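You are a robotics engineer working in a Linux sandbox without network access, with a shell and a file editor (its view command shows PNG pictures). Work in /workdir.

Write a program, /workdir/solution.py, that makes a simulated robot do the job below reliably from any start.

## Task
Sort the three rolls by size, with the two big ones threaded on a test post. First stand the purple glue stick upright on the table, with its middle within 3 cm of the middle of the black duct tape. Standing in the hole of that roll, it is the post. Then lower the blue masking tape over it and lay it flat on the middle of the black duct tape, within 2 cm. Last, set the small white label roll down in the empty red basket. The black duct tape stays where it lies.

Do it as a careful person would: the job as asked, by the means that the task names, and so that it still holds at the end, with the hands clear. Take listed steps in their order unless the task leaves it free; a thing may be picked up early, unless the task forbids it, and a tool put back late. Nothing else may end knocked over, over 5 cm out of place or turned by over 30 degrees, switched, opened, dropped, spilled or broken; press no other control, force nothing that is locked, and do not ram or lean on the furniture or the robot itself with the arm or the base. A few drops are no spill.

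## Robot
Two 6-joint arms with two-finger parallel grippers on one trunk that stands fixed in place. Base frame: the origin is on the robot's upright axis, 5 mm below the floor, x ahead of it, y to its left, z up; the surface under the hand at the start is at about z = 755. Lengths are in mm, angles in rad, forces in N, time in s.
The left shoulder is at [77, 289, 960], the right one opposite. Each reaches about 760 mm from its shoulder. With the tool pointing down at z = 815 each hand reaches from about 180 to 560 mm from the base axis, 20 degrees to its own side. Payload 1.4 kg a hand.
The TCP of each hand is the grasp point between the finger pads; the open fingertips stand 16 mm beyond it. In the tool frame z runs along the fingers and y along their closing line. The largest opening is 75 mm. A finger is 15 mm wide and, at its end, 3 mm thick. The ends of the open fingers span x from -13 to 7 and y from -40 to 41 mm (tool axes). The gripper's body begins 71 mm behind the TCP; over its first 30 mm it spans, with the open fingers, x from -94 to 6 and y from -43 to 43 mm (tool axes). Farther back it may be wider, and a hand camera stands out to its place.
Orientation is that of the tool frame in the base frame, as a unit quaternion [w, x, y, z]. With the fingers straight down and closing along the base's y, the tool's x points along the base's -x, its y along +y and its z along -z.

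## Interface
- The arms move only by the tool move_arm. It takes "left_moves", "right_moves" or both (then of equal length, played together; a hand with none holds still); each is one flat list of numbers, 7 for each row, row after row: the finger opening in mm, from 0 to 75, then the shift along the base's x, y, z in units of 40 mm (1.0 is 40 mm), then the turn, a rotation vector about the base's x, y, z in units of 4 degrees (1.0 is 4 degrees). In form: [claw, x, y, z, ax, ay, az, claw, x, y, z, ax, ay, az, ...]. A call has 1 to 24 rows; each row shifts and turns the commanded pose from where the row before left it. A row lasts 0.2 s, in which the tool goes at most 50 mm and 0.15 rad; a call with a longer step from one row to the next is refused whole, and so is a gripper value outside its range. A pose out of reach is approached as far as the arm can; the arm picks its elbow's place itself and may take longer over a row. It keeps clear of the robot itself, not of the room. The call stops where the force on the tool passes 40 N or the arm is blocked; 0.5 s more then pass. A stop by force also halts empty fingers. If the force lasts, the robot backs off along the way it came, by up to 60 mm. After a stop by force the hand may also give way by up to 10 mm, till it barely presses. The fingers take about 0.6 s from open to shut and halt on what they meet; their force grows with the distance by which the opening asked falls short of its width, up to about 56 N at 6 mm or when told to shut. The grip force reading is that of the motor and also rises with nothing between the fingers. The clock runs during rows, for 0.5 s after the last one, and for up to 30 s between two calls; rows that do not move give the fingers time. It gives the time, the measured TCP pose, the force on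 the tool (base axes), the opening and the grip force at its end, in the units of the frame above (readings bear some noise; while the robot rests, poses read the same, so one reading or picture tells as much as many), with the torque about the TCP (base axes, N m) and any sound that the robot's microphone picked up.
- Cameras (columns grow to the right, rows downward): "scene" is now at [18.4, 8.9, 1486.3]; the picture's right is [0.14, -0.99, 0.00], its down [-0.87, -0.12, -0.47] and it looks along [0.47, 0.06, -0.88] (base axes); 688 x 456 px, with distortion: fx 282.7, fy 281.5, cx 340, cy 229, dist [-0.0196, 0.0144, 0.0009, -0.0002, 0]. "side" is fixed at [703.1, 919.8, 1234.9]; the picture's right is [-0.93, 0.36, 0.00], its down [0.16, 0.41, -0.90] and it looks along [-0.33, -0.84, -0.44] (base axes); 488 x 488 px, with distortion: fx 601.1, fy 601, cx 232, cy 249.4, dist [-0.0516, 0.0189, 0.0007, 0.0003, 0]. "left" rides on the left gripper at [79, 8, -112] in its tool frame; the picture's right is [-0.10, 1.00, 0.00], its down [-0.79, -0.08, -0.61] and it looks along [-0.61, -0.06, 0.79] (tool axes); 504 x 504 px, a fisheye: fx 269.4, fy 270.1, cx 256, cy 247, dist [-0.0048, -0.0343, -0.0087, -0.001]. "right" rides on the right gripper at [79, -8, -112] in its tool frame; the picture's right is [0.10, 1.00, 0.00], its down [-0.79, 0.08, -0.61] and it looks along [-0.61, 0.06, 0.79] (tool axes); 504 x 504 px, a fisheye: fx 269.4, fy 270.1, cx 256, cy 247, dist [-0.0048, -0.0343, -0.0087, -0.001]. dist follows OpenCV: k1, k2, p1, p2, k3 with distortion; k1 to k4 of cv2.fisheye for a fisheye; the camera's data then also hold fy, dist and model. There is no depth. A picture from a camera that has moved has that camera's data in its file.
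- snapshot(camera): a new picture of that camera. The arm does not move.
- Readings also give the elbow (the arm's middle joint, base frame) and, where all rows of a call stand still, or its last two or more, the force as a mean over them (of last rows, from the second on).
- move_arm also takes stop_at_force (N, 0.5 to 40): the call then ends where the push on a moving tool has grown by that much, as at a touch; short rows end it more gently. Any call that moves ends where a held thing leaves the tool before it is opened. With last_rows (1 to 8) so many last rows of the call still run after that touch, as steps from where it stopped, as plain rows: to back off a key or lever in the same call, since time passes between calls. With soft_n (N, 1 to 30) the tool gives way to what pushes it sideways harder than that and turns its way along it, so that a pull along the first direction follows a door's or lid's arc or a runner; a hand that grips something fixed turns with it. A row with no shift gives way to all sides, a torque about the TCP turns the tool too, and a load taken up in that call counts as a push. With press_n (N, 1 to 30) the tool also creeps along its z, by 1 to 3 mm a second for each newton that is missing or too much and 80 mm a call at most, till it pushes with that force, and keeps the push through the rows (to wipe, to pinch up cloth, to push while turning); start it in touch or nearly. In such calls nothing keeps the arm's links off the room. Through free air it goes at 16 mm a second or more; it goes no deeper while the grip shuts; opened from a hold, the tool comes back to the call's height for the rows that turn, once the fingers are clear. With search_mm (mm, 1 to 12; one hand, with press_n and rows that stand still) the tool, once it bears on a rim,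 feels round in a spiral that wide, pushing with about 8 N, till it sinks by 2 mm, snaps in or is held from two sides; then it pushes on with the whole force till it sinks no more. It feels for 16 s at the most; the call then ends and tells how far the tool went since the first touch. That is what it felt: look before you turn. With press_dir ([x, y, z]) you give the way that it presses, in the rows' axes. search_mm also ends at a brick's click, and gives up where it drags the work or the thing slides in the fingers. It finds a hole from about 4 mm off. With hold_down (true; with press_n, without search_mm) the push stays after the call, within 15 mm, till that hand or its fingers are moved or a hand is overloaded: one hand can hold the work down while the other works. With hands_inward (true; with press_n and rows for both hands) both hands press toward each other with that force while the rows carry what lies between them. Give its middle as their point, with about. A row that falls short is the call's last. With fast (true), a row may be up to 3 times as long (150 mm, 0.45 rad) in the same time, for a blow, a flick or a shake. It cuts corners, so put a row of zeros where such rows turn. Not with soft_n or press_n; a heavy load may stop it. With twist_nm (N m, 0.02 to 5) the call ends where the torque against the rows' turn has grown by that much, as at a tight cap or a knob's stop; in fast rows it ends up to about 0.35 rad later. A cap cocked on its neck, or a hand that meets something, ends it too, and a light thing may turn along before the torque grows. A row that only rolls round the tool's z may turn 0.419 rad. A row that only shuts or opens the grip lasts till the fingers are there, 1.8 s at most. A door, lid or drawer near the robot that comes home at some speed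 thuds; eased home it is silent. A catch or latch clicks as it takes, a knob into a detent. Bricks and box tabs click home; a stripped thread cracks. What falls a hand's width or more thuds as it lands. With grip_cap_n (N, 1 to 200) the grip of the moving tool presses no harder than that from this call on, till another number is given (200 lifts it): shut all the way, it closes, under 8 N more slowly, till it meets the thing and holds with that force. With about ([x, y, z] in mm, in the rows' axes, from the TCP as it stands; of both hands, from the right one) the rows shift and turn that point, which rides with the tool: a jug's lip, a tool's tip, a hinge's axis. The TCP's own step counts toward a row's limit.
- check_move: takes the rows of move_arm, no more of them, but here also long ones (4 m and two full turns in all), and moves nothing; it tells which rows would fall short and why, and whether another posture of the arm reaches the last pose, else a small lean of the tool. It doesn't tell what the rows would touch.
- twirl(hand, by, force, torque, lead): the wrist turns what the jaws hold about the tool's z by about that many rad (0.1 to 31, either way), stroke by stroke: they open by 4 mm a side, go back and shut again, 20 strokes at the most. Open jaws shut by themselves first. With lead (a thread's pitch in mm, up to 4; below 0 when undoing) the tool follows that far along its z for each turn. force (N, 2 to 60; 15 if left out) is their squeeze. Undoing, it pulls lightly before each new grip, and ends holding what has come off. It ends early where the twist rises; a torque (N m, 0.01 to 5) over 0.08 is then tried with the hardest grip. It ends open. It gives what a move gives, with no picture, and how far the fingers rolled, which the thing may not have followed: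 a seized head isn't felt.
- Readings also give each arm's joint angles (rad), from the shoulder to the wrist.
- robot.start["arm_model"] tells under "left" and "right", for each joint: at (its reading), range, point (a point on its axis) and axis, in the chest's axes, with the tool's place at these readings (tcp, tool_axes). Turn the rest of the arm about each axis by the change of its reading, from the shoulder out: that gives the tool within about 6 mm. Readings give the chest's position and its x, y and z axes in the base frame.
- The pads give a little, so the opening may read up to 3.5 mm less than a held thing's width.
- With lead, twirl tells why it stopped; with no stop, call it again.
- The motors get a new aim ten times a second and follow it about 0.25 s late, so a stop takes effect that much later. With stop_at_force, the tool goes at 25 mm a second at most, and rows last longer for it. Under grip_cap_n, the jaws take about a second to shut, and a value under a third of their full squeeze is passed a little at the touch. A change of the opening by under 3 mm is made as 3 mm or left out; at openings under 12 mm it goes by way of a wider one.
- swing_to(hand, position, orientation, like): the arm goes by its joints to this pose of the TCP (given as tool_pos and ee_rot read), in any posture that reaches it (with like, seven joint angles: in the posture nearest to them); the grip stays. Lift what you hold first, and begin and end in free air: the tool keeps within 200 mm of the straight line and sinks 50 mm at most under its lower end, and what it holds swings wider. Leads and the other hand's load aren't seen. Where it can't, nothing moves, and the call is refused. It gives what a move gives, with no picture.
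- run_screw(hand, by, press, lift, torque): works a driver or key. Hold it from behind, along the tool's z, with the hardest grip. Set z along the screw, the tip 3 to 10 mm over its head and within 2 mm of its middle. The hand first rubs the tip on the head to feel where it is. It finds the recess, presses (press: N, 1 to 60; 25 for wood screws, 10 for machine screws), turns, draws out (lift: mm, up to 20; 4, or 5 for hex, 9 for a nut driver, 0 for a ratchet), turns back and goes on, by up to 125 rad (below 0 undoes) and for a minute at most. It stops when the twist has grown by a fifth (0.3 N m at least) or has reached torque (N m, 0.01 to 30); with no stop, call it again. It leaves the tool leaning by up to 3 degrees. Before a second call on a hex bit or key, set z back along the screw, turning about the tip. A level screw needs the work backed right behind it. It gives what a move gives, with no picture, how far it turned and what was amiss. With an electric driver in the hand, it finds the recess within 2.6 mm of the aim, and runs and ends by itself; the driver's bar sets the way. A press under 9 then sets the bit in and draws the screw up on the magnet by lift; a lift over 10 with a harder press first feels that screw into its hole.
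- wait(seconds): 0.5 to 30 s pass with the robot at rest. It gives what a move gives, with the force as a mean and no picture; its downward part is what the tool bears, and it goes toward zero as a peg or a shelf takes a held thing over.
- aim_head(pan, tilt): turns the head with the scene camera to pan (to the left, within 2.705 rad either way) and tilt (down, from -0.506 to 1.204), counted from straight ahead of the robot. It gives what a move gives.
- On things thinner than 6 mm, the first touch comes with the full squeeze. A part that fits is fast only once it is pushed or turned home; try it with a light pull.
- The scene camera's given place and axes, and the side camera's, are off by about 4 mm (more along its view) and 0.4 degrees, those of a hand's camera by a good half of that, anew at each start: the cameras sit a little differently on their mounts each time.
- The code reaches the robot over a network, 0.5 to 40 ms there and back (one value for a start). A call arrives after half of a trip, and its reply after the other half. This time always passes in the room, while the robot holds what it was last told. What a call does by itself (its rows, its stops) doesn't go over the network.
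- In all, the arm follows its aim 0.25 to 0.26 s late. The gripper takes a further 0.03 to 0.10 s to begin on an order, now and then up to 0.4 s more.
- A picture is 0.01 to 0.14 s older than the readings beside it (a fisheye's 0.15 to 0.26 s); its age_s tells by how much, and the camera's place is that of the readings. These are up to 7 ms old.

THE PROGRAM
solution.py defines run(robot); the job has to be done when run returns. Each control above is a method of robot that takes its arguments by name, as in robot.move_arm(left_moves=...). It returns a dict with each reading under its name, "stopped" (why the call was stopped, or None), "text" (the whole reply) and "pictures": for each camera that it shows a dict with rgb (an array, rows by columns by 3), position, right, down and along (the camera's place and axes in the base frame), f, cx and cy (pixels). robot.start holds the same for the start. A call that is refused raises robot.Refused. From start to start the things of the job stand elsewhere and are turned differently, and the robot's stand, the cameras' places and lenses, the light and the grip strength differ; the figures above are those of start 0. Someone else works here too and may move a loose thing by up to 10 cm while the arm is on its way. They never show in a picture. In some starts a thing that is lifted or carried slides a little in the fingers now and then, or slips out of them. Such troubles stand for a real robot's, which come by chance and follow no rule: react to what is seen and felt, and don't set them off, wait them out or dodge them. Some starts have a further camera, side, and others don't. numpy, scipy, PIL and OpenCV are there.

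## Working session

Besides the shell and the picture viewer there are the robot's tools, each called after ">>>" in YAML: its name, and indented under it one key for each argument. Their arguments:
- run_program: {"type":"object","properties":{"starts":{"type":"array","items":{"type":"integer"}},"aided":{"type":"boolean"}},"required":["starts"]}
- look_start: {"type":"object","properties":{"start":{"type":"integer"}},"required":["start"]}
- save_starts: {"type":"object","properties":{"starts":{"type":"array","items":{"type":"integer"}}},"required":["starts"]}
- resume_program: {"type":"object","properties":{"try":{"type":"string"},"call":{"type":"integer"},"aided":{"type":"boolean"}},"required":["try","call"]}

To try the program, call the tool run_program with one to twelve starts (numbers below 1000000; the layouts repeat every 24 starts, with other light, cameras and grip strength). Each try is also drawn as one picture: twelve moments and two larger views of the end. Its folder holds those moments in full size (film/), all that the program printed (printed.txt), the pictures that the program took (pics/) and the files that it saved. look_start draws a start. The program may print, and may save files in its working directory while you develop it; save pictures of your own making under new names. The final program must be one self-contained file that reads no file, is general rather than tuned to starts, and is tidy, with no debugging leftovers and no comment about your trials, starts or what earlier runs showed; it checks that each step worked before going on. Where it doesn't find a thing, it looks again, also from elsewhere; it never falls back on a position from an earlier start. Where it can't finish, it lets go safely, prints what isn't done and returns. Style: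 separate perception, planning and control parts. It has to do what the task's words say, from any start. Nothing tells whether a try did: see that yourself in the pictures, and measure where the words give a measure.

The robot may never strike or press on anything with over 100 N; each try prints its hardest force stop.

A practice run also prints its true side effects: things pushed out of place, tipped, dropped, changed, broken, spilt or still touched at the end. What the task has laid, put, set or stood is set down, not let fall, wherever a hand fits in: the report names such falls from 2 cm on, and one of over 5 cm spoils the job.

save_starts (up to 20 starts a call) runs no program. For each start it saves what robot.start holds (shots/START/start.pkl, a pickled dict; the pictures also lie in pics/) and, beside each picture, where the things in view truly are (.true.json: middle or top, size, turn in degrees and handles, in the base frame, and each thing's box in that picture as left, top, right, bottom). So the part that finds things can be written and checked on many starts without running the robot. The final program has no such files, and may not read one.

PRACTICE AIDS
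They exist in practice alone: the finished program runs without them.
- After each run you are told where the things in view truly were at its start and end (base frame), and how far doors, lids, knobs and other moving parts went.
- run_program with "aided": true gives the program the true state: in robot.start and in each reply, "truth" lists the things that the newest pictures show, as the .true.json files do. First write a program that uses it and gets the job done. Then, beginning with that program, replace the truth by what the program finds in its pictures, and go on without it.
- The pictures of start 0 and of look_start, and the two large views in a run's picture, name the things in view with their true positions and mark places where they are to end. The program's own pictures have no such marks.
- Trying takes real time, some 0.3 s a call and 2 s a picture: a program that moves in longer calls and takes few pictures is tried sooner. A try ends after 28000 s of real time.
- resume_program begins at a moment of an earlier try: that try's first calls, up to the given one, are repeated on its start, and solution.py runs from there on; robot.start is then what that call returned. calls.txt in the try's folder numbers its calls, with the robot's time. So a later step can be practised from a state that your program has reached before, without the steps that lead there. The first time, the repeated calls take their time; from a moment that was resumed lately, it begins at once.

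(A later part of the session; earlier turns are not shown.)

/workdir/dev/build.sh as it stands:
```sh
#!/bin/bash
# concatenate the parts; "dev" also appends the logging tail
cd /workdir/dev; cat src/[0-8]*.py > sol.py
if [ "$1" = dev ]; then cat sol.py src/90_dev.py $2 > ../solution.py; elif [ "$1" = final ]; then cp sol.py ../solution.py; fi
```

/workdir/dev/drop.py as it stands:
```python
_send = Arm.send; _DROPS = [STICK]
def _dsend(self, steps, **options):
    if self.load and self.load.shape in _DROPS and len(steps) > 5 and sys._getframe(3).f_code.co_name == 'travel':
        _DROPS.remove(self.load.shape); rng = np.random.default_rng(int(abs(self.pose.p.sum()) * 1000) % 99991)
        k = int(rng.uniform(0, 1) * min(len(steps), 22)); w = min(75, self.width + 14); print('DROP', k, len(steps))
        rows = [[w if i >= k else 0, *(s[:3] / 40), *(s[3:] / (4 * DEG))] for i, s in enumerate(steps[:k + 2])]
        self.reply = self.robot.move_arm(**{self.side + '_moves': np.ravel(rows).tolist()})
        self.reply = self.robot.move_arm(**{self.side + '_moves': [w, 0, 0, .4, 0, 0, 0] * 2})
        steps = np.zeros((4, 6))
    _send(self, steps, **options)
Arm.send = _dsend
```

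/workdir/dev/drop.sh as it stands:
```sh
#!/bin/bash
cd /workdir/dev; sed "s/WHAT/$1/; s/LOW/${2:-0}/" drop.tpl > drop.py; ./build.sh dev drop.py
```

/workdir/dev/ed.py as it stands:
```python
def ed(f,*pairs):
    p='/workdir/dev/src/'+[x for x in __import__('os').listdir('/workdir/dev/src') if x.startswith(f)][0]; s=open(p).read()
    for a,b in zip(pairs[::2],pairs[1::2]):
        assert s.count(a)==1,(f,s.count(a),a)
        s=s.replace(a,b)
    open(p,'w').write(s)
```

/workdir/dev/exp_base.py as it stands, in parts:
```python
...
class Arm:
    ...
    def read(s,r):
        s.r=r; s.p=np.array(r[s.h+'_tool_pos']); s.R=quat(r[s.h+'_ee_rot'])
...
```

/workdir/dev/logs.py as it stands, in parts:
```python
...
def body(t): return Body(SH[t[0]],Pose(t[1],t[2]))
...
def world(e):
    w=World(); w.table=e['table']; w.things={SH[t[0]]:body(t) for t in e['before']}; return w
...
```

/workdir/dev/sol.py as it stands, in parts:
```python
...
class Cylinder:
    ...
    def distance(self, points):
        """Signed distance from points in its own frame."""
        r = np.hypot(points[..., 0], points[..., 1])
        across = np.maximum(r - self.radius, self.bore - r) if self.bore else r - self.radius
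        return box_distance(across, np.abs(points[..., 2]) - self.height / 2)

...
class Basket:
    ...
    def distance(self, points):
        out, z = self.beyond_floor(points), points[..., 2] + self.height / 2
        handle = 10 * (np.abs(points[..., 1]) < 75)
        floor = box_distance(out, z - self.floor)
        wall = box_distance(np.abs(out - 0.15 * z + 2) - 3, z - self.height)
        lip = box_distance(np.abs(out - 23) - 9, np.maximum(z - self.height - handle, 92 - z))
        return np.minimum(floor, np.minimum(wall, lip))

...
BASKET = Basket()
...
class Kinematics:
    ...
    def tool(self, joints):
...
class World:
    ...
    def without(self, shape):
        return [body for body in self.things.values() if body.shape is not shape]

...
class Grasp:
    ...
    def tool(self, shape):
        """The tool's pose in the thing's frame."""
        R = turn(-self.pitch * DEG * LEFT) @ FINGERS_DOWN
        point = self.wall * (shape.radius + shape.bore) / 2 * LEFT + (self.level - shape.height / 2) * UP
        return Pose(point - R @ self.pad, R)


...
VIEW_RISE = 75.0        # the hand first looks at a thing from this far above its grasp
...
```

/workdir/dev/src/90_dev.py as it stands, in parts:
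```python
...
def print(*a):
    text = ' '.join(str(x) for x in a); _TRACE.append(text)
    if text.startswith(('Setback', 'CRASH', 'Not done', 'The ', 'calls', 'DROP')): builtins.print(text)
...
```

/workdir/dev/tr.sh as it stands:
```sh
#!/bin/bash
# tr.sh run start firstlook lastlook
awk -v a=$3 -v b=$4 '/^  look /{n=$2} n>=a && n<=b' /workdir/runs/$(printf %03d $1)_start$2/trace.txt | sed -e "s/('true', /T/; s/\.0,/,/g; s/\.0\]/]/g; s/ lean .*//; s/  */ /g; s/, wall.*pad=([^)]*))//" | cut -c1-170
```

>>> run_program:
  starts: [0,1,2,3,4,5,6,7,8,9,10,11]
  aided: true

```text
start 0: the program ran to its end; ended at 7 s after 4 calls; force stops 0; side effects: none; picture: runs/010_start0/film.png
truly, at the start (base frame, mm): glue stick middle [447.0, -84.0, 797.0], turned -97.0 degrees; sorting table top [500.0, -172.0, 755.0], turned -97.0 degrees; masking tape middle [262.0, -34.0, 768.0], turned 69.0 degrees; duct tape middle [334.0, -188.0, 779.0], turned -97.0 degrees; spare label roll middle [298.0, 167.0, 783.0], turned -117.0 degrees; spare basket top [634.0, 264.0, 759.0], turned -156.0 degrees; glue stick cap middle [447.0, -84.0, 835.0], turned -97.0 degrees; spare basket middle [634.0, 264.0, 815.0], turned -156.0 degrees
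truly, at the end (base frame, mm): glue stick middle [447.0, -84.0, 797.0], turned -97.0 degrees; sorting table top [500.0, -172.0, 755.0], turned -97.0 degrees; masking tape middle [262.0, -34.0, 768.0], turned 69.0 degrees; duct tape middle [334.0, -188.0, 779.0], turned -97.0 degrees; spare label roll middle [298.0, 167.0, 783.0], turned -117.0 degrees; spare basket top [634.0, 264.0, 759.0], turned -156.0 degrees; glue stick cap middle [447.0, -84.0, 835.0], turned -97.0 degrees
CRASH Traceback (most recent call last):
  File "solution.py", line 1576, in run
    job.run()
    ~~~~~~~^^
  File "solution.py", line 1503, in run
    self.carry_out(self.undone()[0])
    ~~~~~~~~~~~~~~^^^^^^^^^^^^^^^^^^
  File "solution.py", line 1485, in carry_out
    self.attempt(self.fetch, step)
    ~~~~~~~~~~~~^^^^^^^^^^^^^^^^^^
  File "solution.py", line 1475, in attempt
    action(*arguments)
    ~~~~~~^^^^^^^^^^^^
  File "solution.py", line 1453, in fetch
    return self.pick(*choice, option.shape)
           ~~~~~~~~~^^^^^^^^^^^^^^^^^^^^^^^
  File "solution.py", line 1564, in new
    print(name.upper(), text(self, *a)); return old(self, *a, **k)
                                                ~~~^^^^^^^^^^^^^^^
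  File "solution.py", line 1406, in pick
    clear = clear_height(world, plan(None)[0])
            ^^^^^^^^^^^^
NameError: name 'clear_height' is not defined

calls 4 looks 1 cpu 1

start 1: the program ran to its end; ended at 8 s after 4 calls; force stops 0; side effects: none; picture: runs/010_start1/film.png
truly, at the start (base frame, mm): glue stick middle [505.0, -26.0, 799.0], turned -96.0 degrees; sorting table top [555.0, -158.0, 757.0], turned -96.0 degrees; masking tape middle [290.0, -114.0, 770.0], turned 132.0 degrees; duct tape middle [451.0, -129.0, 781.0], turned -96.0 degrees; spare label roll middle [288.0, 279.0, 785.0], turned -136.0 degrees; spare basket top [685.0, 245.0, 761.0], turned 162.0 degrees; glue stick cap middle [505.0, -26.0, 837.0], turned -96.0 degrees; left drawer of the table middle [410.0, 157.0, 662.0], slid to 0.0 (shut 0.0, open 310.0); spare basket middle [685.0, 245.0, 817.0], turned 162.0 degrees
truly, at the end (base frame, mm): glue stick middle [505.0, -26.0, 799.0], turned -96.0 degrees; sorting table top [555.0, -158.0, 757.0], turned -96.0 degrees; masking tape middle [290.0, -114.0, 770.0], turned 132.0 degrees; duct tape middle [451.0, -129.0, 781.0], turned -96.0 degrees; spare label roll middle [288.0, 279.0, 785.0], turned -136.0 degrees; spare basket top [685.0, 245.0, 761.0], turned 162.0 degrees
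truly, parts that move: left drawer of the table slides from 0 (shut) to 310 (open) mm: 0 at the start, 0 to 0 on the way, 0 at the end
CRASH Traceback (most recent call last):
  File "solution.py", line 1576, in run
    job.run()
    ~~~~~~~^^
  File "solution.py", line 1503, in run
    self.carry_out(self.undone()[0])
    ~~~~~~~~~~~~~~^^^^^^^^^^^^^^^^^^
  File "solution.py", line 1485, in carry_out
    self.attempt(self.fetch, step)
    ~~~~~~~~~~~~^^^^^^^^^^^^^^^^^^
  File "solution.py", line 1475, in attempt
    action(*arguments)
    ~~~~~~^^^^^^^^^^^^
  File "solution.py", line 1453, in fetch
    return self.pick(*choice, option.shape)
           ~~~~~~~~~^^^^^^^^^^^^^^^^^^^^^^^
  File "solution.py", line 1564, in new
    print(name.upper(), text(self, *a)); return old(self, *a, **k)
                                                ~~~^^^^^^^^^^^^^^^
  File "solution.py", line 1406, in pick
    clear = clear_height(world, plan(None)[0])
            ^^^^^^^^^^^^
NameError: name 'clear_height' is not defined

calls 4 looks 1 cpu 1

start 2: the program ran to its end; ended at 8 s after 4 calls; force stops 0; side effects: none; picture: runs/010_start2/film.png
truly, at the start (base frame, mm): glue stick middle [539.0, -71.0, 785.0], turned -93.0 degrees; sorting table top [604.0, -29.0, 743.0], turned -93.0 degrees; masking tape middle [311.0, -148.0, 756.0], turned 34.0 degrees; duct tape middle [577.0, -203.0, 767.0], turned -93.0 degrees; spare label roll middle [317.0, 210.0, 771.0], turned -137.0 degrees; spare basket top [709.0, 188.0, 747.0], turned -72.0 degrees; glue stick cap middle [539.0, -71.0, 823.0], turned -93.0 degrees; left drawer of the table middle [446.0, 280.0, 648.0], slid to 0.0 (shut 0.0, open 310.0); right drawer of the table middle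 [414.0, -319.0, 648.0], slid to 0.0 (shut 0.0, open 310.0); spare basket middle [709.0, 188.0, 803.0], turned -72.0 degrees
truly, at the end (base frame, mm): glue stick middle [539.0, -71.0, 785.0], turned -93.0 degrees; sorting table top [604.0, -29.0, 743.0], turned -93.0 degrees; masking tape middle [311.0, -148.0, 756.0], turned 34.0 degrees; duct tape middle [577.0, -203.0, 767.0], turned -93.0 degrees; spare label roll middle [317.0, 210.0, 771.0], turned -137.0 degrees; spare basket top [709.0, 188.0, 747.0], turned -72.0 degrees; right drawer of the table middle [414.0, -319.0, 648.0], slid to 0.0 (shut 0.0, open 310.0); left drawer of the table middle [446.0, 280.0, 648.0], slid to 0.0 (shut 0.0, open 310.0)
truly, parts that move: left drawer of the table slides from 0 (shut) to 310 (open) mm: 0 at the start, 0 to 0 on the way, 0 at the end; right drawer of the table slides from 0 (shut) to 310 (open) mm: 0 at the start, 0 to 0 on the way, 0 at the end
CRASH Traceback (most recent call last):
  File "solution.py", line 1576, in run
    job.run()
    ~~~~~~~^^
  File "solution.py", line 1503, in run
    self.carry_out(self.undone()[0])
    ~~~~~~~~~~~~~~^^^^^^^^^^^^^^^^^^
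  File "solution.py", line 1485, in carry_out
    self.attempt(self.fetch, step)
    ~~~~~~~~~~~~^^^^^^^^^^^^^^^^^^
  File "solution.py", line 1475, in attempt
    action(*arguments)
    ~~~~~~^^^^^^^^^^^^
  File "solution.py", line 1453, in fetch
    return self.pick(*choice, option.shape)
           ~~~~~~~~~^^^^^^^^^^^^^^^^^^^^^^^
  File "solution.py", line 1564, in new
    print(name.upper(), text(self, *a)); return old(self, *a, **k)
                                                ~~~^^^^^^^^^^^^^^^
  File "solution.py", line 1406, in pick
    clear = clear_height(world, plan(None)[0])
            ^^^^^^^^^^^^
NameError: name 'clear_height' is not defined

calls 4 looks 1 cpu 1

start 3: the program ran to its end; ended at 8 s after 4 calls; force stops 0; side effects: none; picture: runs/010_start3/film.png
truly, at the start (base frame, mm): glue stick middle [445.0, -18.0, 788.0], turned -91.0 degrees; sorting table top [506.0, -96.0, 746.0], turned -91.0 degrees; masking tape middle [285.0, -22.0, 759.0], turned -49.0 degrees; duct tape middle [515.0, -124.0, 770.0], turned -91.0 degrees; spare label roll middle [260.0, 229.0, 774.0], turned -127.0 degrees; spare basket top [652.0, 259.0, 750.0], turned 113.0 degrees; glue stick cap middle [445.0, -18.0, 826.0], turned -91.0 degrees; spare basket middle [652.0, 259.0, 806.0], turned 113.0 degrees
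truly, at the end (base frame, mm): glue stick middle [445.0, -18.0, 788.0], turned -91.0 degrees; sorting table top [506.0, -96.0, 746.0], turned -91.0 degrees; masking tape middle [285.0, -22.0, 759.0], turned -49.0 degrees; duct tape middle [515.0, -124.0, 770.0], turned -91.0 degrees; spare label roll middle [260.0, 229.0, 774.0], turned -127.0 degrees; spare basket top [652.0, 259.0, 750.0], turned 113.0 degrees
CRASH Traceback (most recent call last):
  File "solution.py", line 1576, in run
    job.run()
    ~~~~~~~^^
  File "solution.py", line 1503, in run
    self.carry_out(self.undone()[0])
    ~~~~~~~~~~~~~~^^^^^^^^^^^^^^^^^^
  File "solution.py", line 1485, in carry_out
    self.attempt(self.fetch, step)
    ~~~~~~~~~~~~^^^^^^^^^^^^^^^^^^
  File "solution.py", line 1475, in attempt
    action(*arguments)
    ~~~~~~^^^^^^^^^^^^
  File "solution.py", line 1453, in fetch
    return self.pick(*choice, option.shape)
           ~~~~~~~~~^^^^^^^^^^^^^^^^^^^^^^^
  File "solution.py", line 1564, in new
    print(name.upper(), text(self, *a)); return old(self, *a, **k)
                                                ~~~^^^^^^^^^^^^^^^
  File "solution.py", line 1406, in pick
    clear = clear_height(world, plan(None)[0])
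            ^^^^^^^^^^^^
NameError: name 'clear_height' is not defined

calls 4 looks 1 cpu 1

start 4: the program ran to its end; ended at 7 s after 4 calls; force stops 0; side effects: none; picture: runs/010_start4/film.png
truly, at the start (base frame, mm): glue stick middle [433.0, -185.0, 801.0], turned -95.0 degrees; sorting table top [501.0, -125.0, 759.0], turned -95.0 degrees; masking tape middle [239.0, -283.0, 771.0], turned 81.0 degrees; duct tape middle [373.0, -272.0, 783.0], turned -95.0 degrees; spare label roll middle [276.0, 109.0, 787.0], turned -83.0 degrees; spare basket top [556.0, 162.0, 763.0], turned -10.0 degrees; glue stick cap middle [433.0, -185.0, 839.0], turned -95.0 degrees; spare basket middle [556.0, 162.0, 819.0], turned -10.0 degrees
truly, at the end (base frame, mm): glue stick middle [433.0, -185.0, 801.0], turned -95.0 degrees; sorting table top [501.0, -125.0, 759.0], turned -95.0 degrees; masking tape middle [239.0, -283.0, 771.0], turned 81.0 degrees; duct tape middle [373.0, -272.0, 783.0], turned -95.0 degrees; spare label roll middle [276.0, 109.0, 787.0], turned -83.0 degrees; spare basket top [556.0, 162.0, 763.0], turned -10.0 degrees; glue stick cap middle [433.0, -185.0, 839.0], turned -95.0 degrees
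CRASH Traceback (most recent call last):
  File "solution.py", line 1576, in run
    job.run()
    ~~~~~~~^^
  File "solution.py", line 1503, in run
    self.carry_out(self.undone()[0])
    ~~~~~~~~~~~~~~^^^^^^^^^^^^^^^^^^
  File "solution.py", line 1485, in carry_out
    self.attempt(self.fetch, step)
    ~~~~~~~~~~~~^^^^^^^^^^^^^^^^^^
  File "solution.py", line 1475, in attempt
    action(*arguments)
    ~~~~~~^^^^^^^^^^^^
  File "solution.py", line 1453, in fetch
    return self.pick(*choice, option.shape)
           ~~~~~~~~~^^^^^^^^^^^^^^^^^^^^^^^
  File "solution.py", line 1564, in new
    print(name.upper(), text(self, *a)); return old(self, *a, **k)
                                                ~~~^^^^^^^^^^^^^^^
  File "solution.py", line 1406, in pick
    clear = clear_height(world, plan(None)[0])
            ^^^^^^^^^^^^
NameError: name 'clear_height' is not defined

calls 4 looks 1 cpu 1

start 5: the program ran to its end; ended at 7 s after 4 calls; force stops 0; side effects: none; picture: runs/010_start5/film.png
truly, at the start (base frame, mm): glue stick middle [445.0, -187.0, 796.0], turned -96.0 degrees; sorting table top [513.0, -140.0, 754.0], turned -96.0 degrees; masking tape middle [219.0, -251.0, 766.0], turned -163.0 degrees; duct tape middle [477.0, -272.0, 778.0], turned -96.0 degrees; spare label roll middle [252.0, -26.0, 782.0], turned -59.0 degrees; glue stick cap middle [445.0, -187.0, 834.0], turned -96.0 degrees; spare basket middle [599.0, 113.0, 814.0], turned -68.0 degrees
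truly, at the end (base frame, mm): glue stick middle [445.0, -187.0, 796.0], turned -96.0 degrees; sorting table top [513.0, -140.0, 754.0], turned -96.0 degrees; masking tape middle [219.0, -251.0, 766.0], turned -163.0 degrees; duct tape middle [477.0, -272.0, 778.0], turned -96.0 degrees; spare label roll middle [252.0, -26.0, 782.0], turned -59.0 degrees; spare basket top [599.0, 113.0, 758.0], turned -68.0 degrees; glue stick cap middle [445.0, -187.0, 834.0], turned -96.0 degrees
CRASH Traceback (most recent call last):
  File "solution.py", line 1576, in run
    job.run()
    ~~~~~~~^^
  File "solution.py", line 1503, in run
    self.carry_out(self.undone()[0])
    ~~~~~~~~~~~~~~^^^^^^^^^^^^^^^^^^
  File "solution.py", line 1485, in carry_out
    self.attempt(self.fetch, step)
    ~~~~~~~~~~~~^^^^^^^^^^^^^^^^^^
  File "solution.py", line 1475, in attempt
    action(*arguments)
    ~~~~~~^^^^^^^^^^^^
  File "solution.py", line 1453, in fetch
    return self.pick(*choice, option.shape)
           ~~~~~~~~~^^^^^^^^^^^^^^^^^^^^^^^
  File "solution.py", line 1564, in new
    print(name.upper(), text(self, *a)); return old(self, *a, **k)
                                                ~~~^^^^^^^^^^^^^^^
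  File "solution.py", line 1406, in pick
    clear = clear_height(world, plan(None)[0])
            ^^^^^^^^^^^^
NameError: name 'clear_height' is not defined

calls 4 looks 1 cpu 2

start 6: the program ran to its end; ended at 7 s after 4 calls; force stops 0; side effects: none; picture: runs/010_start6/film.png
truly, at the start (base frame, mm): glue stick middle [483.0, -135.0, 784.0], turned -96.0 degrees; sorting table top [550.0, -99.0, 742.0], turned -96.0 degrees; masking tape middle [269.0, -106.0, 754.0], turned -124.0 degrees; duct tape middle [565.0, -244.0, 765.0], turned -96.0 degrees; spare label roll middle [374.0, 167.0, 769.0], turned 107.0 degrees; glue stick cap middle [483.0, -135.0, 822.0], turned -96.0 degrees; left drawer of the table middle [406.0, 217.0, 647.0], slid to 0.0 (shut 0.0, open 310.0)
truly, at the end (base frame, mm): glue stick middle [483.0, -135.0, 784.0], turned -96.0 degrees; sorting table top [550.0, -99.0, 742.0], turned -96.0 degrees; masking tape middle [269.0, -106.0, 754.0], turned -124.0 degrees; duct tape middle [565.0, -244.0, 765.0], turned -96.0 degrees; spare label roll middle [374.0, 167.0, 769.0], turned 107.0 degrees; spare basket top [689.0, 67.0, 745.0], turned -95.0 degrees; glue stick cap middle [483.0, -135.0, 822.0], turned -96.0 degrees; left drawer of the table middle [406.0, 217.0, 647.0], slid to 0.0 (shut 0.0, open 310.0)
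truly, parts that move: left drawer of the table slides from 0 (shut) to 310 (open) mm: 0 at the start, 0 to 0 on the way, 0 at the end
CRASH Traceback (most recent call last):
  File "solution.py", line 1576, in run
    job.run()
    ~~~~~~~^^
  File "solution.py", line 1503, in run
    self.carry_out(self.undone()[0])
    ~~~~~~~~~~~~~~^^^^^^^^^^^^^^^^^^
  File "solution.py", line 1485, in carry_out
    self.attempt(self.fetch, step)
    ~~~~~~~~~~~~^^^^^^^^^^^^^^^^^^
  File "solution.py", line 1475, in attempt
    action(*arguments)
    ~~~~~~^^^^^^^^^^^^
  File "solution.py", line 1453, in fetch
    return self.pick(*choice, option.shape)
           ~~~~~~~~~^^^^^^^^^^^^^^^^^^^^^^^
  File "solution.py", line 1564, in new
    print(name.upper(), text(self, *a)); return old(self, *a, **k)
                                                ~~~^^^^^^^^^^^^^^^
  File "solution.py", line 1406, in pick
    clear = clear_height(world, plan(None)[0])
            ^^^^^^^^^^^^
NameError: name 'clear_height' is not defined

calls 4 looks 1 cpu 1

start 7: the program ran to its end; ended at 8 s after 4 calls; force stops 0; side effects: none; picture: runs/010_start7/film.png
truly, at the start (base frame, mm): glue stick middle [592.0, -20.0, 791.0], turned -87.0 degrees; sorting table top [522.0, -44.0, 749.0], turned -87.0 degrees; masking tape middle [306.0, 55.0, 762.0], turned -172.0 degrees; duct tape middle [435.0, -125.0, 773.0], turned -87.0 degrees; spare label roll middle [423.0, 276.0, 777.0], turned 171.0 degrees; spare basket top [683.0, 304.0, 753.0], turned 93.0 degrees; glue stick cap middle [592.0, -20.0, 829.0], turned -87.0 degrees; spare basket middle [683.0, 304.0, 809.0], turned 93.0 degrees
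truly, at the end (base frame, mm): glue stick middle [592.0, -20.0, 791.0], turned -87.0 degrees; sorting table top [522.0, -44.0, 749.0], turned -87.0 degrees; masking tape middle [306.0, 55.0, 762.0], turned -172.0 degrees; duct tape middle [435.0, -125.0, 773.0], turned -87.0 degrees; spare label roll middle [423.0, 276.0, 777.0], turned 171.0 degrees; spare basket top [683.0, 304.0, 753.0], turned 93.0 degrees
CRASH Traceback (most recent call last):
  File "solution.py", line 1576, in run
    job.run()
    ~~~~~~~^^
  File "solution.py", line 1503, in run
    self.carry_out(self.undone()[0])
    ~~~~~~~~~~~~~~^^^^^^^^^^^^^^^^^^
  File "solution.py", line 1485, in carry_out
    self.attempt(self.fetch, step)
    ~~~~~~~~~~~~^^^^^^^^^^^^^^^^^^
  File "solution.py", line 1475, in attempt
    action(*arguments)
    ~~~~~~^^^^^^^^^^^^
  File "solution.py", line 1453, in fetch
    return self.pick(*choice, option.shape)
           ~~~~~~~~~^^^^^^^^^^^^^^^^^^^^^^^
  File "solution.py", line 1564, in new
    print(name.upper(), text(self, *a)); return old(self, *a, **k)
                                                ~~~^^^^^^^^^^^^^^^
  File "solution.py", line 1406, in pick
    clear = clear_height(world, plan(None)[0])
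            ^^^^^^^^^^^^
NameError: name 'clear_height' is not defined

calls 4 looks 1 cpu 1

start 8: the program ran to its end; ended at 7 s after 4 calls; force stops 0; side effects: none; picture: runs/010_start8/film.png
truly, at the start (base frame, mm): glue stick middle [563.0, -94.0, 786.0], turned -93.0 degrees; sorting table top [619.0, -202.0, 744.0], turned -93.0 degrees; masking tape middle [392.0, -33.0, 757.0], turned 88.0 degrees; duct tape middle [413.0, -258.0, 768.0], turned -93.0 degrees; spare label roll middle [292.0, 97.0, 772.0], turned 147.0 degrees; spare basket top [645.0, 262.0, 748.0], turned -28.0 degrees; glue stick cap middle [563.0, -94.0, 824.0], turned -93.0 degrees; left drawer of the table middle [462.0, 108.0, 649.0], slid to 0.0 (shut 0.0, open 310.0); right drawer of the table middle [427.0, -491.0, 649.0], slid to 0.0 (shut 0.0, open 310.0)
truly, at the end (base frame, mm): glue stick middle [563.0, -94.0, 786.0], turned -93.0 degrees; sorting table top [619.0, -202.0, 744.0], turned -93.0 degrees; masking tape middle [392.0, -33.0, 757.0], turned 88.0 degrees; duct tape middle [413.0, -258.0, 768.0], turned -93.0 degrees; spare label roll middle [292.0, 97.0, 772.0], turned 147.0 degrees; spare basket top [645.0, 262.0, 748.0], turned -28.0 degrees; right drawer of the table middle [427.0, -491.0, 649.0], slid to 0.0 (shut 0.0, open 310.0)
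truly, parts that move: left drawer of the table slides from 0 (shut) to 310 (open) mm: 0 at the start, 0 to 0 on the way, 0 at the end; right drawer of the table slides from 0 (shut) to 310 (open) mm: 0 at the start, 0 to 0 on the way, 0 at the end
CRASH Traceback (most recent call last):
  File "solution.py", line 1576, in run
    job.run()
    ~~~~~~~^^
  File "solution.py", line 1503, in run
    self.carry_out(self.undone()[0])
    ~~~~~~~~~~~~~~^^^^^^^^^^^^^^^^^^
  File "solution.py", line 1485, in carry_out
    self.attempt(self.fetch, step)
    ~~~~~~~~~~~~^^^^^^^^^^^^^^^^^^
  File "solution.py", line 1475, in attempt
    action(*arguments)
    ~~~~~~^^^^^^^^^^^^
  File "solution.py", line 1453, in fetch
    return self.pick(*choice, option.shape)
           ~~~~~~~~~^^^^^^^^^^^^^^^^^^^^^^^
  File "solution.py", line 1564, in new
    print(name.upper(), text(self, *a)); return old(self, *a, **k)
                                                ~~~^^^^^^^^^^^^^^^
  File "solution.py", line 1406, in pick
    clear = clear_height(world, plan(None)[0])
            ^^^^^^^^^^^^
NameError: name 'clear_height' is not defined

calls 4 looks 1 cpu 1

start 9: the program ran to its end; ended at 7 s after 4 calls; force stops 0; side effects: none; picture: runs/010_start9/film.png
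truly, at the start (base frame, mm): glue stick middle [448.0, -177.0, 790.0], turned -96.0 degrees; sorting table top [516.0, -123.0, 748.0], turned -96.0 degrees; masking tape middle [267.0, -146.0, 760.0], turned 97.0 degrees; duct tape middle [508.0, -295.0, 772.0], turned -96.0 degrees; spare label roll middle [260.0, 111.0, 776.0], turned 34.0 degrees; spare basket top [563.0, 162.0, 752.0], turned -72.0 degrees; glue stick cap middle [448.0, -177.0, 828.0], turned -96.0 degrees; spare basket middle [563.0, 162.0, 808.0], turned -72.0 degrees
truly, at the end (base frame, mm): glue stick middle [448.0, -177.0, 790.0], turned -96.0 degrees; sorting table top [516.0, -123.0, 748.0], turned -96.0 degrees; masking tape middle [267.0, -146.0, 760.0], turned 97.0 degrees; duct tape middle [508.0, -295.0, 772.0], turned -96.0 degrees; spare label roll middle [260.0, 111.0, 776.0], turned 34.0 degrees; spare basket top [563.0, 162.0, 752.0], turned -72.0 degrees; glue stick cap middle [448.0, -177.0, 828.0], turned -96.0 degrees
CRASH Traceback (most recent call last):
  File "solution.py", line 1576, in run
    job.run()
    ~~~~~~~^^
  File "solution.py", line 1503, in run
    self.carry_out(self.undone()[0])
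    ~~~~~~~~~~~~~~^^^^^^^^^^^^^^^^^^
  File "solution.py", line 1485, in carry_out
    self.attempt(self.fetch, step)
    ~~~~~~~~~~~~^^^^^^^^^^^^^^^^^^
  File "solution.py", line 1475, in attempt
    action(*arguments)
    ~~~~~~^^^^^^^^^^^^
  File "solution.py", line 1453, in fetch
    return self.pick(*choice, option.shape)
           ~~~~~~~~~^^^^^^^^^^^^^^^^^^^^^^^
  File "solution.py", line 1564, in new
    print(name.upper(), text(self, *a)); return old(self, *a, **k)
                                                ~~~^^^^^^^^^^^^^^^
  File "solution.py", line 1406, in pick
    clear = clear_height(world, plan(None)[0])
            ^^^^^^^^^^^^
NameError: name 'clear_height' is not defined

calls 4 looks 1 cpu 1

start 10: the program ran to its end; ended at 7 s after 4 calls; force stops 0; side effects: none; picture: runs/010_start10/film.png
truly, at the start (base frame, mm): glue stick middle [466.0, 42.0, 783.0], turned -95.0 degrees; sorting table top [513.0, -145.0, 741.0], turned -95.0 degrees; masking tape middle [259.0, 77.0, 753.0], turned -136.0 degrees; duct tape middle [329.0, -172.0, 765.0], turned -95.0 degrees; spare label roll middle [309.0, 360.0, 769.0], turned 67.0 degrees; spare basket top [592.0, 416.0, 745.0], turned 179.0 degrees; glue stick cap middle [466.0, 42.0, 821.0], turned -95.0 degrees; spare basket middle [592.0, 416.0, 801.0], turned 179.0 degrees
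truly, at the end (base frame, mm): glue stick middle [466.0, 42.0, 783.0], turned -95.0 degrees; sorting table top [513.0, -145.0, 741.0], turned -95.0 degrees; masking tape middle [259.0, 77.0, 753.0], turned -136.0 degrees; duct tape middle [329.0, -172.0, 765.0], turned -95.0 degrees; spare label roll middle [309.0, 360.0, 769.0], turned 67.0 degrees; spare basket top [592.0, 416.0, 745.0], turned 179.0 degrees; spare basket middle [592.0, 416.0, 801.0], turned 179.0 degrees
CRASH Traceback (most recent call last):
  File "solution.py", line 1576, in run
    job.run()
    ~~~~~~~^^
  File "solution.py", line 1503, in run
    self.carry_out(self.undone()[0])
    ~~~~~~~~~~~~~~^^^^^^^^^^^^^^^^^^
  File "solution.py", line 1485, in carry_out
    self.attempt(self.fetch, step)
    ~~~~~~~~~~~~^^^^^^^^^^^^^^^^^^
  File "solution.py", line 1475, in attempt
    action(*arguments)
    ~~~~~~^^^^^^^^^^^^
  File "solution.py", line 1453, in fetch
    return self.pick(*choice, option.shape)
           ~~~~~~~~~^^^^^^^^^^^^^^^^^^^^^^^
  File "solution.py", line 1564, in new
    print(name.upper(), text(self, *a)); return old(self, *a, **k)
                                                ~~~^^^^^^^^^^^^^^^
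  File "solution.py", line 1406, in pick
    clear = clear_height(world, plan(None)[0])
            ^^^^^^^^^^^^
NameError: name 'clear_height' is not defined

calls 4 looks 1 cpu 1

start 11: the program ran to its end; ended at 7 s after 4 calls; force stops 0; side effects: none; picture: runs/010_start11/film.png
truly, at the start (base frame, mm): glue stick middle [516.0, -135.0, 794.0], turned -93.0 degrees; sorting table top [501.0, -154.0, 752.0], turned -93.0 degrees; masking tape middle [314.0, -115.0, 764.0], turned 39.0 degrees; duct tape middle [592.0, -310.0, 776.0], turned -93.0 degrees; spare label roll middle [299.0, 157.0, 780.0], turned 112.0 degrees; spare basket top [580.0, 161.0, 756.0], turned 168.0 degrees; glue stick cap middle [516.0, -135.0, 832.0], turned -93.0 degrees; spare basket middle [580.0, 161.0, 812.0], turned 168.0 degrees
truly, at the end (base frame, mm): glue stick middle [516.0, -135.0, 794.0], turned -93.0 degrees; sorting table top [501.0, -154.0, 752.0], turned -93.0 degrees; masking tape middle [314.0, -115.0, 764.0], turned 39.0 degrees; duct tape middle [592.0, -310.0, 776.0], turned -93.0 degrees; spare label roll middle [299.0, 157.0, 780.0], turned 112.0 degrees; spare basket top [580.0, 161.0, 756.0], turned 168.0 degrees; glue stick cap middle [516.0, -135.0, 832.0], turned -93.0 degrees
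CRASH Traceback (most recent call last):
  File "solution.py", line 1576, in run
    job.run()
    ~~~~~~~^^
  File "solution.py", line 1503, in run
    self.carry_out(self.undone()[0])
    ~~~~~~~~~~~~~~^^^^^^^^^^^^^^^^^^
  File "solution.py", line 1485, in carry_out
    self.attempt(self.fetch, step)
    ~~~~~~~~~~~~^^^^^^^^^^^^^^^^^^
  File "solution.py", line 1475, in attempt
    action(*arguments)
    ~~~~~~^^^^^^^^^^^^
  File "solution.py", line 1453, in fetch
    return self.pick(*choice, option.shape)
           ~~~~~~~~~^^^^^^^^^^^^^^^^^^^^^^^
  File "solution.py", line 1564, in new
    print(name.upper(), text(self, *a)); return old(self, *a, **k)
                                                ~~~^^^^^^^^^^^^^^^
  File "solution.py", line 1406, in pick
    clear = clear_height(world, plan(None)[0])
            ^^^^^^^^^^^^
NameError: name 'clear_height' is not defined

calls 4 looks 1 cpu 1
```

```bash
cd /workdir/dev && python3 sumr.py 10 | cut -c1-700
```

```text
10.0 | glue@0:r,p10l70o60 <CRASH Traceback (most recent call last):> <calls 4 looks 1 cpu 1>
10.1 | glue@0:r,p20l70o60 <CRASH Traceback (most recent call last):> <calls 4 looks 1 cpu 1>
10.2 | glue@0:r,p20l70o60 <CRASH Traceback (most recent call last):> <calls 4 looks 1 cpu 1>
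10.3 | glue@0:r,p20l70o60 <CRASH Traceback (most recent call last):> <calls 4 looks 1 cpu 1>
10.4 | glue@0:r,p10l70o60 <CRASH Traceback (most recent call last):> <calls 4 looks 1 cpu 1>
10.5 | glue@0:r,p10l70o60 <CRASH Traceback (most recent call last):> <calls 4 looks 1 cpu 2>
10.6 | glue@0:r,p20l70o60 <CRASH Traceback (most recent call last):> <calls 4 looks 1 cpu 1>
10.7 | glue@0:r,p40l70o60 <CRASH Traceback (most recent call last):> <calls 4 looks 1 cpu 1>
10.8 | glue@0:r,p30l70o60 <CRASH Traceback (most recent call last):> <calls 4 looks 1 cpu 1>
10.9 | glue@0:r,p10l70o60 <CRASH Traceback (most recent call last):> <calls 4 looks 1 cpu 1>
10.10 | glue@0:r,p20l70o60 <CRASH Traceback (most recent call last):> <calls 4 looks 1 cpu 1>
10.11 | glue@0:r,p30l70o60 <CRASH Traceback (most recent call last):> <calls 4 looks 1 cpu 1>
```

```bash
cd /workdir/dev && cat > lint.py <<'E'
import dis,builtins,types,re,sys
src=open('/workdir/dev/sol.py').read(); code=compile(src,'sol.py','exec'); import sol
def walk(c):
    for i in dis.get_instructions(c):
        if i.opname=='LOAD_GLOBAL' and not hasattr(sol,i.argval) and not hasattr(builtins,i.argval): print('UNDEFINED',i.argval,'in',c.co_name)
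    for k in c.co_consts:
        if isinstance(k,types.CodeType): walk(k)
walk(code)
names=set(re.findall(r'(?:def|class) (\w+)',src))|{n for n in vars(sol) if not n.startswith('_')}
for n in names:
    if len(re.findall(r'\b%s\b'%n,src))<2 and not n.startswith('__'): print('UNUSED',n)
for k,l in enumerate(src.split('\n')):
    if len(l)>120: print('LONG',k+1,l[:60].strip())
E
echo 'python3 lint.py' >> build.sh; python3 - <<'E'
from ed import ed
ed('30','''def plan_place(''','''def clear_height(world, tool):
    """How far over a grasp the fingertips are clear of the things between and beside them."""
    tops = [body.top for body in world.without(BASKET) if body.distance(tool.p) < 45]
    return min(max(tops) + 27 - tool.p[2], VIEW_RISE)


def plan_place(''')
ed('90',"('Setback', 'CRASH', 'Not done', 'The ', 'calls', 'DROP')): builtins.print(text)","('CRASH', 'Not done', 'The ')): builtins.print(text[-90:])")
E
./drop.sh STICK
```

```text
(no output)
```

>>> run_program:
  starts: [0,1]
  aided: true

```text
start 0: the program ran to its end; ended at 147 s after 122 calls; force stops 0; side effects: none; picture: runs/011_start0/film.png
truly, at the start (base frame, mm): glue stick middle [447.0, -84.0, 797.0], turned -97.0 degrees; sorting table top [500.0, -172.0, 755.0], turned -97.0 degrees; masking tape middle [262.0, -34.0, 768.0], turned 69.0 degrees; duct tape middle [334.0, -188.0, 779.0], turned -97.0 degrees; spare label roll middle [298.0, 167.0, 783.0], turned -117.0 degrees; spare basket top [634.0, 264.0, 759.0], turned -156.0 degrees; glue stick cap middle [447.0, -84.0, 835.0], turned -97.0 degrees; spare basket middle [634.0, 264.0, 815.0], turned -156.0 degrees
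truly, at the end (base frame, mm): glue stick middle [339.0, -190.0, 797.0], turned -161.0 degrees; sorting table top [500.0, -172.0, 755.0], turned -97.0 degrees; masking tape middle [335.0, -185.0, 816.0], turned -169.0 degrees; duct tape middle [334.0, -188.0, 779.0], turned -97.0 degrees; spare label roll middle [615.0, 192.0, 787.0], turned -101.0 degrees; spare basket top [634.0, 264.0, 759.0], turned -156.0 degrees; glue stick cap middle [339.0, -190.0, 835.0], turned -161.0 degrees
The job is done.

start 1: the program ran to its end; ended at 206 s after 166 calls; force stops 0; side effects: none; picture: runs/011_start1/film.png
truly, at the start (base frame, mm): glue stick middle [505.0, -26.0, 799.0], turned -96.0 degrees; sorting table top [555.0, -158.0, 757.0], turned -96.0 degrees; masking tape middle [290.0, -114.0, 770.0], turned 132.0 degrees; duct tape middle [451.0, -129.0, 781.0], turned -96.0 degrees; spare label roll middle [288.0, 279.0, 785.0], turned -136.0 degrees; spare basket top [685.0, 245.0, 761.0], turned 162.0 degrees; glue stick cap middle [505.0, -26.0, 837.0], turned -96.0 degrees; left drawer of the table middle [410.0, 157.0, 662.0], slid to 0.0 (shut 0.0, open 310.0); spare basket middle [685.0, 245.0, 817.0], turned 162.0 degrees
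truly, at the end (base frame, mm): glue stick middle [442.0, -112.0, 799.0], turned 78.0 degrees; sorting table top [555.0, -158.0, 757.0], turned -96.0 degrees; masking tape middle [437.0, -111.0, 818.0], turned 133.0 degrees; duct tape middle [438.0, -113.0, 781.0], turned -98.0 degrees; spare label roll middle [559.0, 223.0, 789.0], turned -90.0 degrees; spare basket top [685.0, 245.0, 761.0], turned 162.0 degrees; glue stick cap middle [442.0, -112.0, 837.0], turned 78.0 degrees
truly, parts that move: left drawer of the table slides from 0 (shut) to 310 (open) mm: 0 at the start, 0 to 0 on the way, 0 at the end
The job is done.
```

```bash
cd /workdir/dev && python3 sumr.py 11 | cut -c1-700
```

```text
11.0 | glue@0:r,p10l70o60 G DROP 9 11@4 <glue stick slipped out of fingers.@4> SEEK glue@6 | glue@7:r,p-38l85o46 G R | mask@15:r,p10l18o46 G R | labe@23:l,p36l34o75 G R <The job is done.> <calls 122 looks 36 cpu 7>
11.1 | glue@0:r,p20l70o60 G DROP 0 11@5 <glue stick slipped out of fingers.@5> SEEK glue@7 | glue@8:r,p-50l85o46 G slid(16.0,19.5) R SEEK glue@21 | glue@22:r,p65l85o46 G NOFIT R | mask@30:r,p10l18o46 G R | labe@39:l,p20l34o75 G NOFIT R <The job is done.> <calls 166 looks 50 cpu 12>
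```

```bash
cd /workdir/dev && ./tr.sh 11 1 8 21 | grep -v "maskin\|label \|basket" | cut -c1-135; python3 logs.py 11.1:11 11.1:12 11.1:13 11.1:15 11.1:17 11.1:20
```

```text
 look 8 call 26 left table 752.5 0.0s 
 glue s [426.3 182.1 765.1] ax [-56.4 -10.1] q0.90 s1.00 T[436, 190, 770], 90)
PICK right glue p-50 l85 o46
 l travel call 27 to [250.0 450.0 990] by [-177.3 258.2 62.9] err [5.5 0.4 -4.5] [0.5 -0.0 -0.1] F [4.6, 2.4, 2.9] w 75.1
 r line_up call 29 to [384.7 174.7 847.5] by [130.9 626.7 -140.4] err [-1.9 2.3 5.5] [4.5 -0.1 2.3] F [3.6, 7.1, 1.6] w 45.6
 r settle call 30 to [384.7 174.7 847.5] by [1.9 -2.3 -5.5] err [0.1 -0.3 -0.2] [0.1 0.0 -0.1] F [-6, -11.6, -0.3] w 45.6
 look 9 call 31 right table 752.3 0.0s 
 glue s [441.0 175.6 759] ax [-56.8 -7.2] q0.89 s0.99 T[436, 190, 770], 90)
 r settle call 32 to [398.8 170.3 797] by [14.0 -4.1 -50.3] err [-3.7 3.0 1.9] [-0.0 0.4 0.1] F [-6.7, -12.9, 0.8] w 45.6
 r settle call 33 to [397.7 171.2 797.6] by [2.6 -2.1 -1.3] err [-0.6 -0.7 -3.6] [-0.2 0.1 -0.2] F [1.3, 4.1, 0.5] w 45.6
 look 10 call 34 right table 745.5 0.0s 
 glue s [439.2 171.3 761.2] ax [-56.9 -6.9] q0.81 s1.00 T[436, 190, 770], 90)
 r settle call 35 to [397.1 166.1 799.9] by [0.0 -4.4 5.9] err [1.1 -2.8 -12] [-0.8 -0.1 -0.5] F [2, 2.7, -2] w 45.6
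 r settle call 36 to [397.5 165.3 794.2] by [-0.7 2.0 6.3] err [-0.7 -0.9 -0] [-0.4 0.1 0.2] F [6.7, 13.2, -2.1] w 45.6
 r settle call 37 to [397.0 165.6 796.1] by [0.2 1.2 1.9] err [-0.4 -1.1 -0.9] [-0.1 0.1 0.2] F [-3.3, -6, -1.6] w 45.6
 look 11 call 38 right table 748.3 0.1s 
 glue s [439.2 173.2 762.4] ax [-56.8 -7.3] q0.76 s1.00 T[436, 190, 770], 90)
 r settle call 39 to [397.1 167.7 768.7] by [0.5 3.2 -26.5] err [2.2 1.5 15] [0.7 -0.4 -0.3] F [-2.8, -5.2, 1] w 45.6
 r settle call 40 to [397.8 168.2 773.2] by [-1.5 -1.0 -10.5] err [1.8 1.0 3.8] [0.6 -0.4 0.1] F [-5.1, -9.7, 2.6] w 45.6
 r settle call 41 to [397.9 168.2 771.2] by [-1.7 -1.0 -5.8] err [-0.8 0.3 -4.2] [-0.1 0.2 -0.1] F [-7.1, -11.9, 1.3] w 45.6
 look 12 call 42 right table 749.5 0.3s 
 glue s [440.9 174.3 761.9] ax [-56.8 -7.2] q0.56 s1.00 T[436, 190, 770], 90)
GRIP right
 r new call 44 to [361.8 204.8 805.7] by [-35.4 35.4 38.5] err [-0.1 -0.8 -1] [0.6 1.0 0.3] F [-2, -5.1, 1.4] w 23.8
 in hand [-17.8 -0.3 43] [29.1 0.7 -49.3] change 16.0 mm 19.5 deg
 look 13 call 45 right table 749.1 0.0s 
 glue s [402.6 209.2 783.6] ax [-53.5 -6.9] q0.76 s1.00 held T[401, 226, 806], 89)
PLACE ('right', 'stand the glue stick in the duct tape', 23.8, 23.6)
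 r line_up call 47 to [450.2 -125.4 924.5] by [88.5 -329.4 119.8] err [-0.7 1.0 1.1] [-1.5 -9.3 2.6] F [-0.5, 1.3, 2.7] w 23.8
 r settle call 48 to [450.2 -125.4 924.5] by [0.7 -1.0 -1.1] err [-1.0 -1.2 -3.3] [-0.2 0.3 0.1] F [-4.8, -3.5, -1.5] w 23.8
 in hand [-16.9 -0.4 41.6] [29.1 0.6 -49.4] change 1.6 mm 0.1 deg
 look 14 call 49 right table 752.9 0.0s 
 duct t [458.4 -145.6 775.3] ax [0.9 -1.1] q0.92 s0.77 T[451, -129, 781], 0)
 glue s [453.3 -130.5 876.9] ax [0.3 0.1] q0.90 s1.00 held T[435, -103, 882], 21)
 r settle call 50 to [454.8 -141.9 920.4] by [5.6 -15.3 -0.8] err [0.0 0.0 -6.2] [-1.1 1.3 -0.1] F [-0.7, 1, -0.9] w 23.8
 in hand [-16.9 -0.3 41.6] [29.1 0.7 -49.3] change 0.1 mm 0.1 deg
 look 15 call 51 right table 751.5 0.0s 
 duct t [459.0 -146.7 774.3] ax [0.9 -0.3] q0.93 s0.76 T[451, -129, 781], 0)
 glue s [458.1 -146.5 869.8] ax [1.3 0.8] q0.79 s1.00 held T[440, -119, 876], 22)
 r settle call 52 to [455.1 -142.0 855.3] by [0.3 -0.1 -58.9] err [2.2 -0.3 9.7] [0.5 -1.8 -0.1] F [-0.6, 0.4, 1.1] w 23.8
 r settle call 53 to [455.8 -142.1 858.2] by [-1.5 0.2 -6.8] err [-0.3 -1.7 -2.5] [-0.1 0.3 -0.2] F [-3.1, -2.3, -0.4] w 23.8
 in hand [-16.9 -0.2 41.6] [29.1 0.7 -49.4] change 0.1 mm 0.1 deg
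 look 16 call 54 right table 750.3 0.0s 
 duct t [456.3 -144.4 773.8] ax [-0.7 -0.2] q1.00 s0.74 T[450, -129, 781], 0)
 glue s [459.8 -148.2 811.6] ax [0.2 -0] q0.82 s1.00 held T[442, -121, 818], 22)
 r settle call 55 to [451.5 -139.7 854.7] by [-4.0 4.1 -1] err [3.1 -2.2 1.1] [-0.1 0.4 0.1] F [1.7, -1.2, 0.7] w 23.8
 r settle call 56 to [452.4 -140.3 855.1] by [-2.2 1.6 -0.7] err [-0.7 -0.2 -3.5] [-0.0 0.2 0] F [1.6, 1.5, -0.5] w 23.8
 in hand [-16.9 -0.3 41.6] [29.1 0.7 -49.4] change 0.1 mm 0.0 deg
 look 17 call 57 right table 749.8 0.0s 
 duct t [453.1 -140.0 774] ax [-1.1 0] q0.99 s0.74 T[448, -126, 781], 0)
 glue s [455.9 -144.3 807.4] ax [0.2 -0.2] q0.71 s1.00 held T[439, -119, 814], 22)
 r settle call 58 to [448.1 -135.2 854.9] by [-3.6 5.3 3.3] err [-0.8 -0.5 -1.9] [-0.2 -0.0 -0.1] F [-0.2, -2.7, -0.9] w 23.8
 in hand [-17.0 -0.3 41.6] [29.0 0.6 -49.4] change 0.1 mm 0.1 deg
 look 18 call 59 right table 749.9 0.0s 
 duct t [448.8 -135.6 774] ax [-0.2 0.4] q1.00 s0.74 T[444, -121, 781], 0)
 glue s [451.7 -139.6 808.4] ax [0.0 0] q0.76 s1.00 held T[435, -114, 815], 21)
 r settle call 60 to [444.4 -130.8 854.9] by [-2.9 4.9 1.9] err [-0.9 -0.5 -1.8] [-0.2 -0.1 0.1] F [0.7, -1.5, -1.3] w 23.8
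 in hand [-17.0 -0.4 41.6] [29.0 0.6 -49.4] change 0.1 mm 0.0 deg
 look 19 call 61 right table 750.0 0.0s 
 duct t [444.9 -131.0 774.4] ax [0.1 -0.2] q1.00 s0.74 T[440, -117, 781], 0)
 glue s [447.8 -135.2 808.8] ax [0.1 0] q0.68 s1.00 held T[431, -110, 815], 21)
 r touch_down call 62 to [442.7 -130.0 850.6] by [-0.8 1.3 -2.5] err [-0.2 0.3 2.5] [0.1 -0.0 0.2] F [0, -1.1, -0.7] w 23.8
 r touch_down call 63 to [441.8 -128.6 850.6] by [-0.7 1.1 -2.5] err [0.6 -1.1 2.3] [-0.1 0.0 -0.2] F [-0.2, -1.3, 0.2] w 23.8
 r touch_down call 64 to [441.8 -128.6 850.4] by [-0.6 1.1 -2.5] err [0.2 0.7 2.5] [0.1 -0.2 0.2] F [-1.8, -4.1, 0.1] w 23.8
 r touch_down call 65 to [441.8 -127.7 850.4] by [-0.2 0.2 -2.5] err [0.8 0.3 0.5] [0.0 -0.0 -0.1] F [-1.9, -3.2, 0.8] w 23.8
 r touch_down call 66 to [442.3 -127.3 848.4] by [-0.3 0.1 -2.5] err [0.4 0.7 1.2] [0.2 -0.1 0.1] F [-0.2, -2.6, 1.2] w 23.8
 r touch_down call 67 to [442.4 -126.6 847.1] by [-0.3 0.0 -2.5] err [0.8 0.8 1.4] [0.2 -0.3 -0] F [1.1, -0.5, 2.2] w 23.8
RELEASE right
 r rise call 69 to [442.4 -123.6 923.3] by [0.0 0.0 75] err [-2.5 -2.3 -14.3] [-1.0 1.1 -0.1] F [-0.2, -0.4, -1.5] w 47.8
 look 20 call 70 right table 750.4 0.3s 
 glue s [465.3 -147.5 813.6] ax [5.4 -5.4] q0.56 s1.00 T[445, -117, 794], 48)
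 duct t [444.2 -129.0 775.4] ax [-0.8 -0.1] q0.98 s0.70 T[438, -113, 781], 0)
 r survey call 72 to [250.0 -450.0 990] by [-189.9 -324.1 81] err [1.5 0.7 6.1] [-4.9 -6.1 1.7] F [3.9, -1.7, 1.7] w 47.8
 look 21 call 73 scene table 751.4 0.4s 
 glue s [459.7 -135.1 799.9] ax [0.0 0] q0.51 s1.00 T[445, -117, 794], 48)
 duct t [441.9 -114.2 776] ax [-0.1 0] q0.90 s0.89 T[438, -113, 781], 0)
SEEK glue stick
 r seek call 74 to [459.7 -135.1 921.4] by [208.2 314.2 -74.7] err [-4.9 2.0 2.8] [1.6 0.2 0.5] F [-2.7, -1.6, -0.5] w 74.8
```

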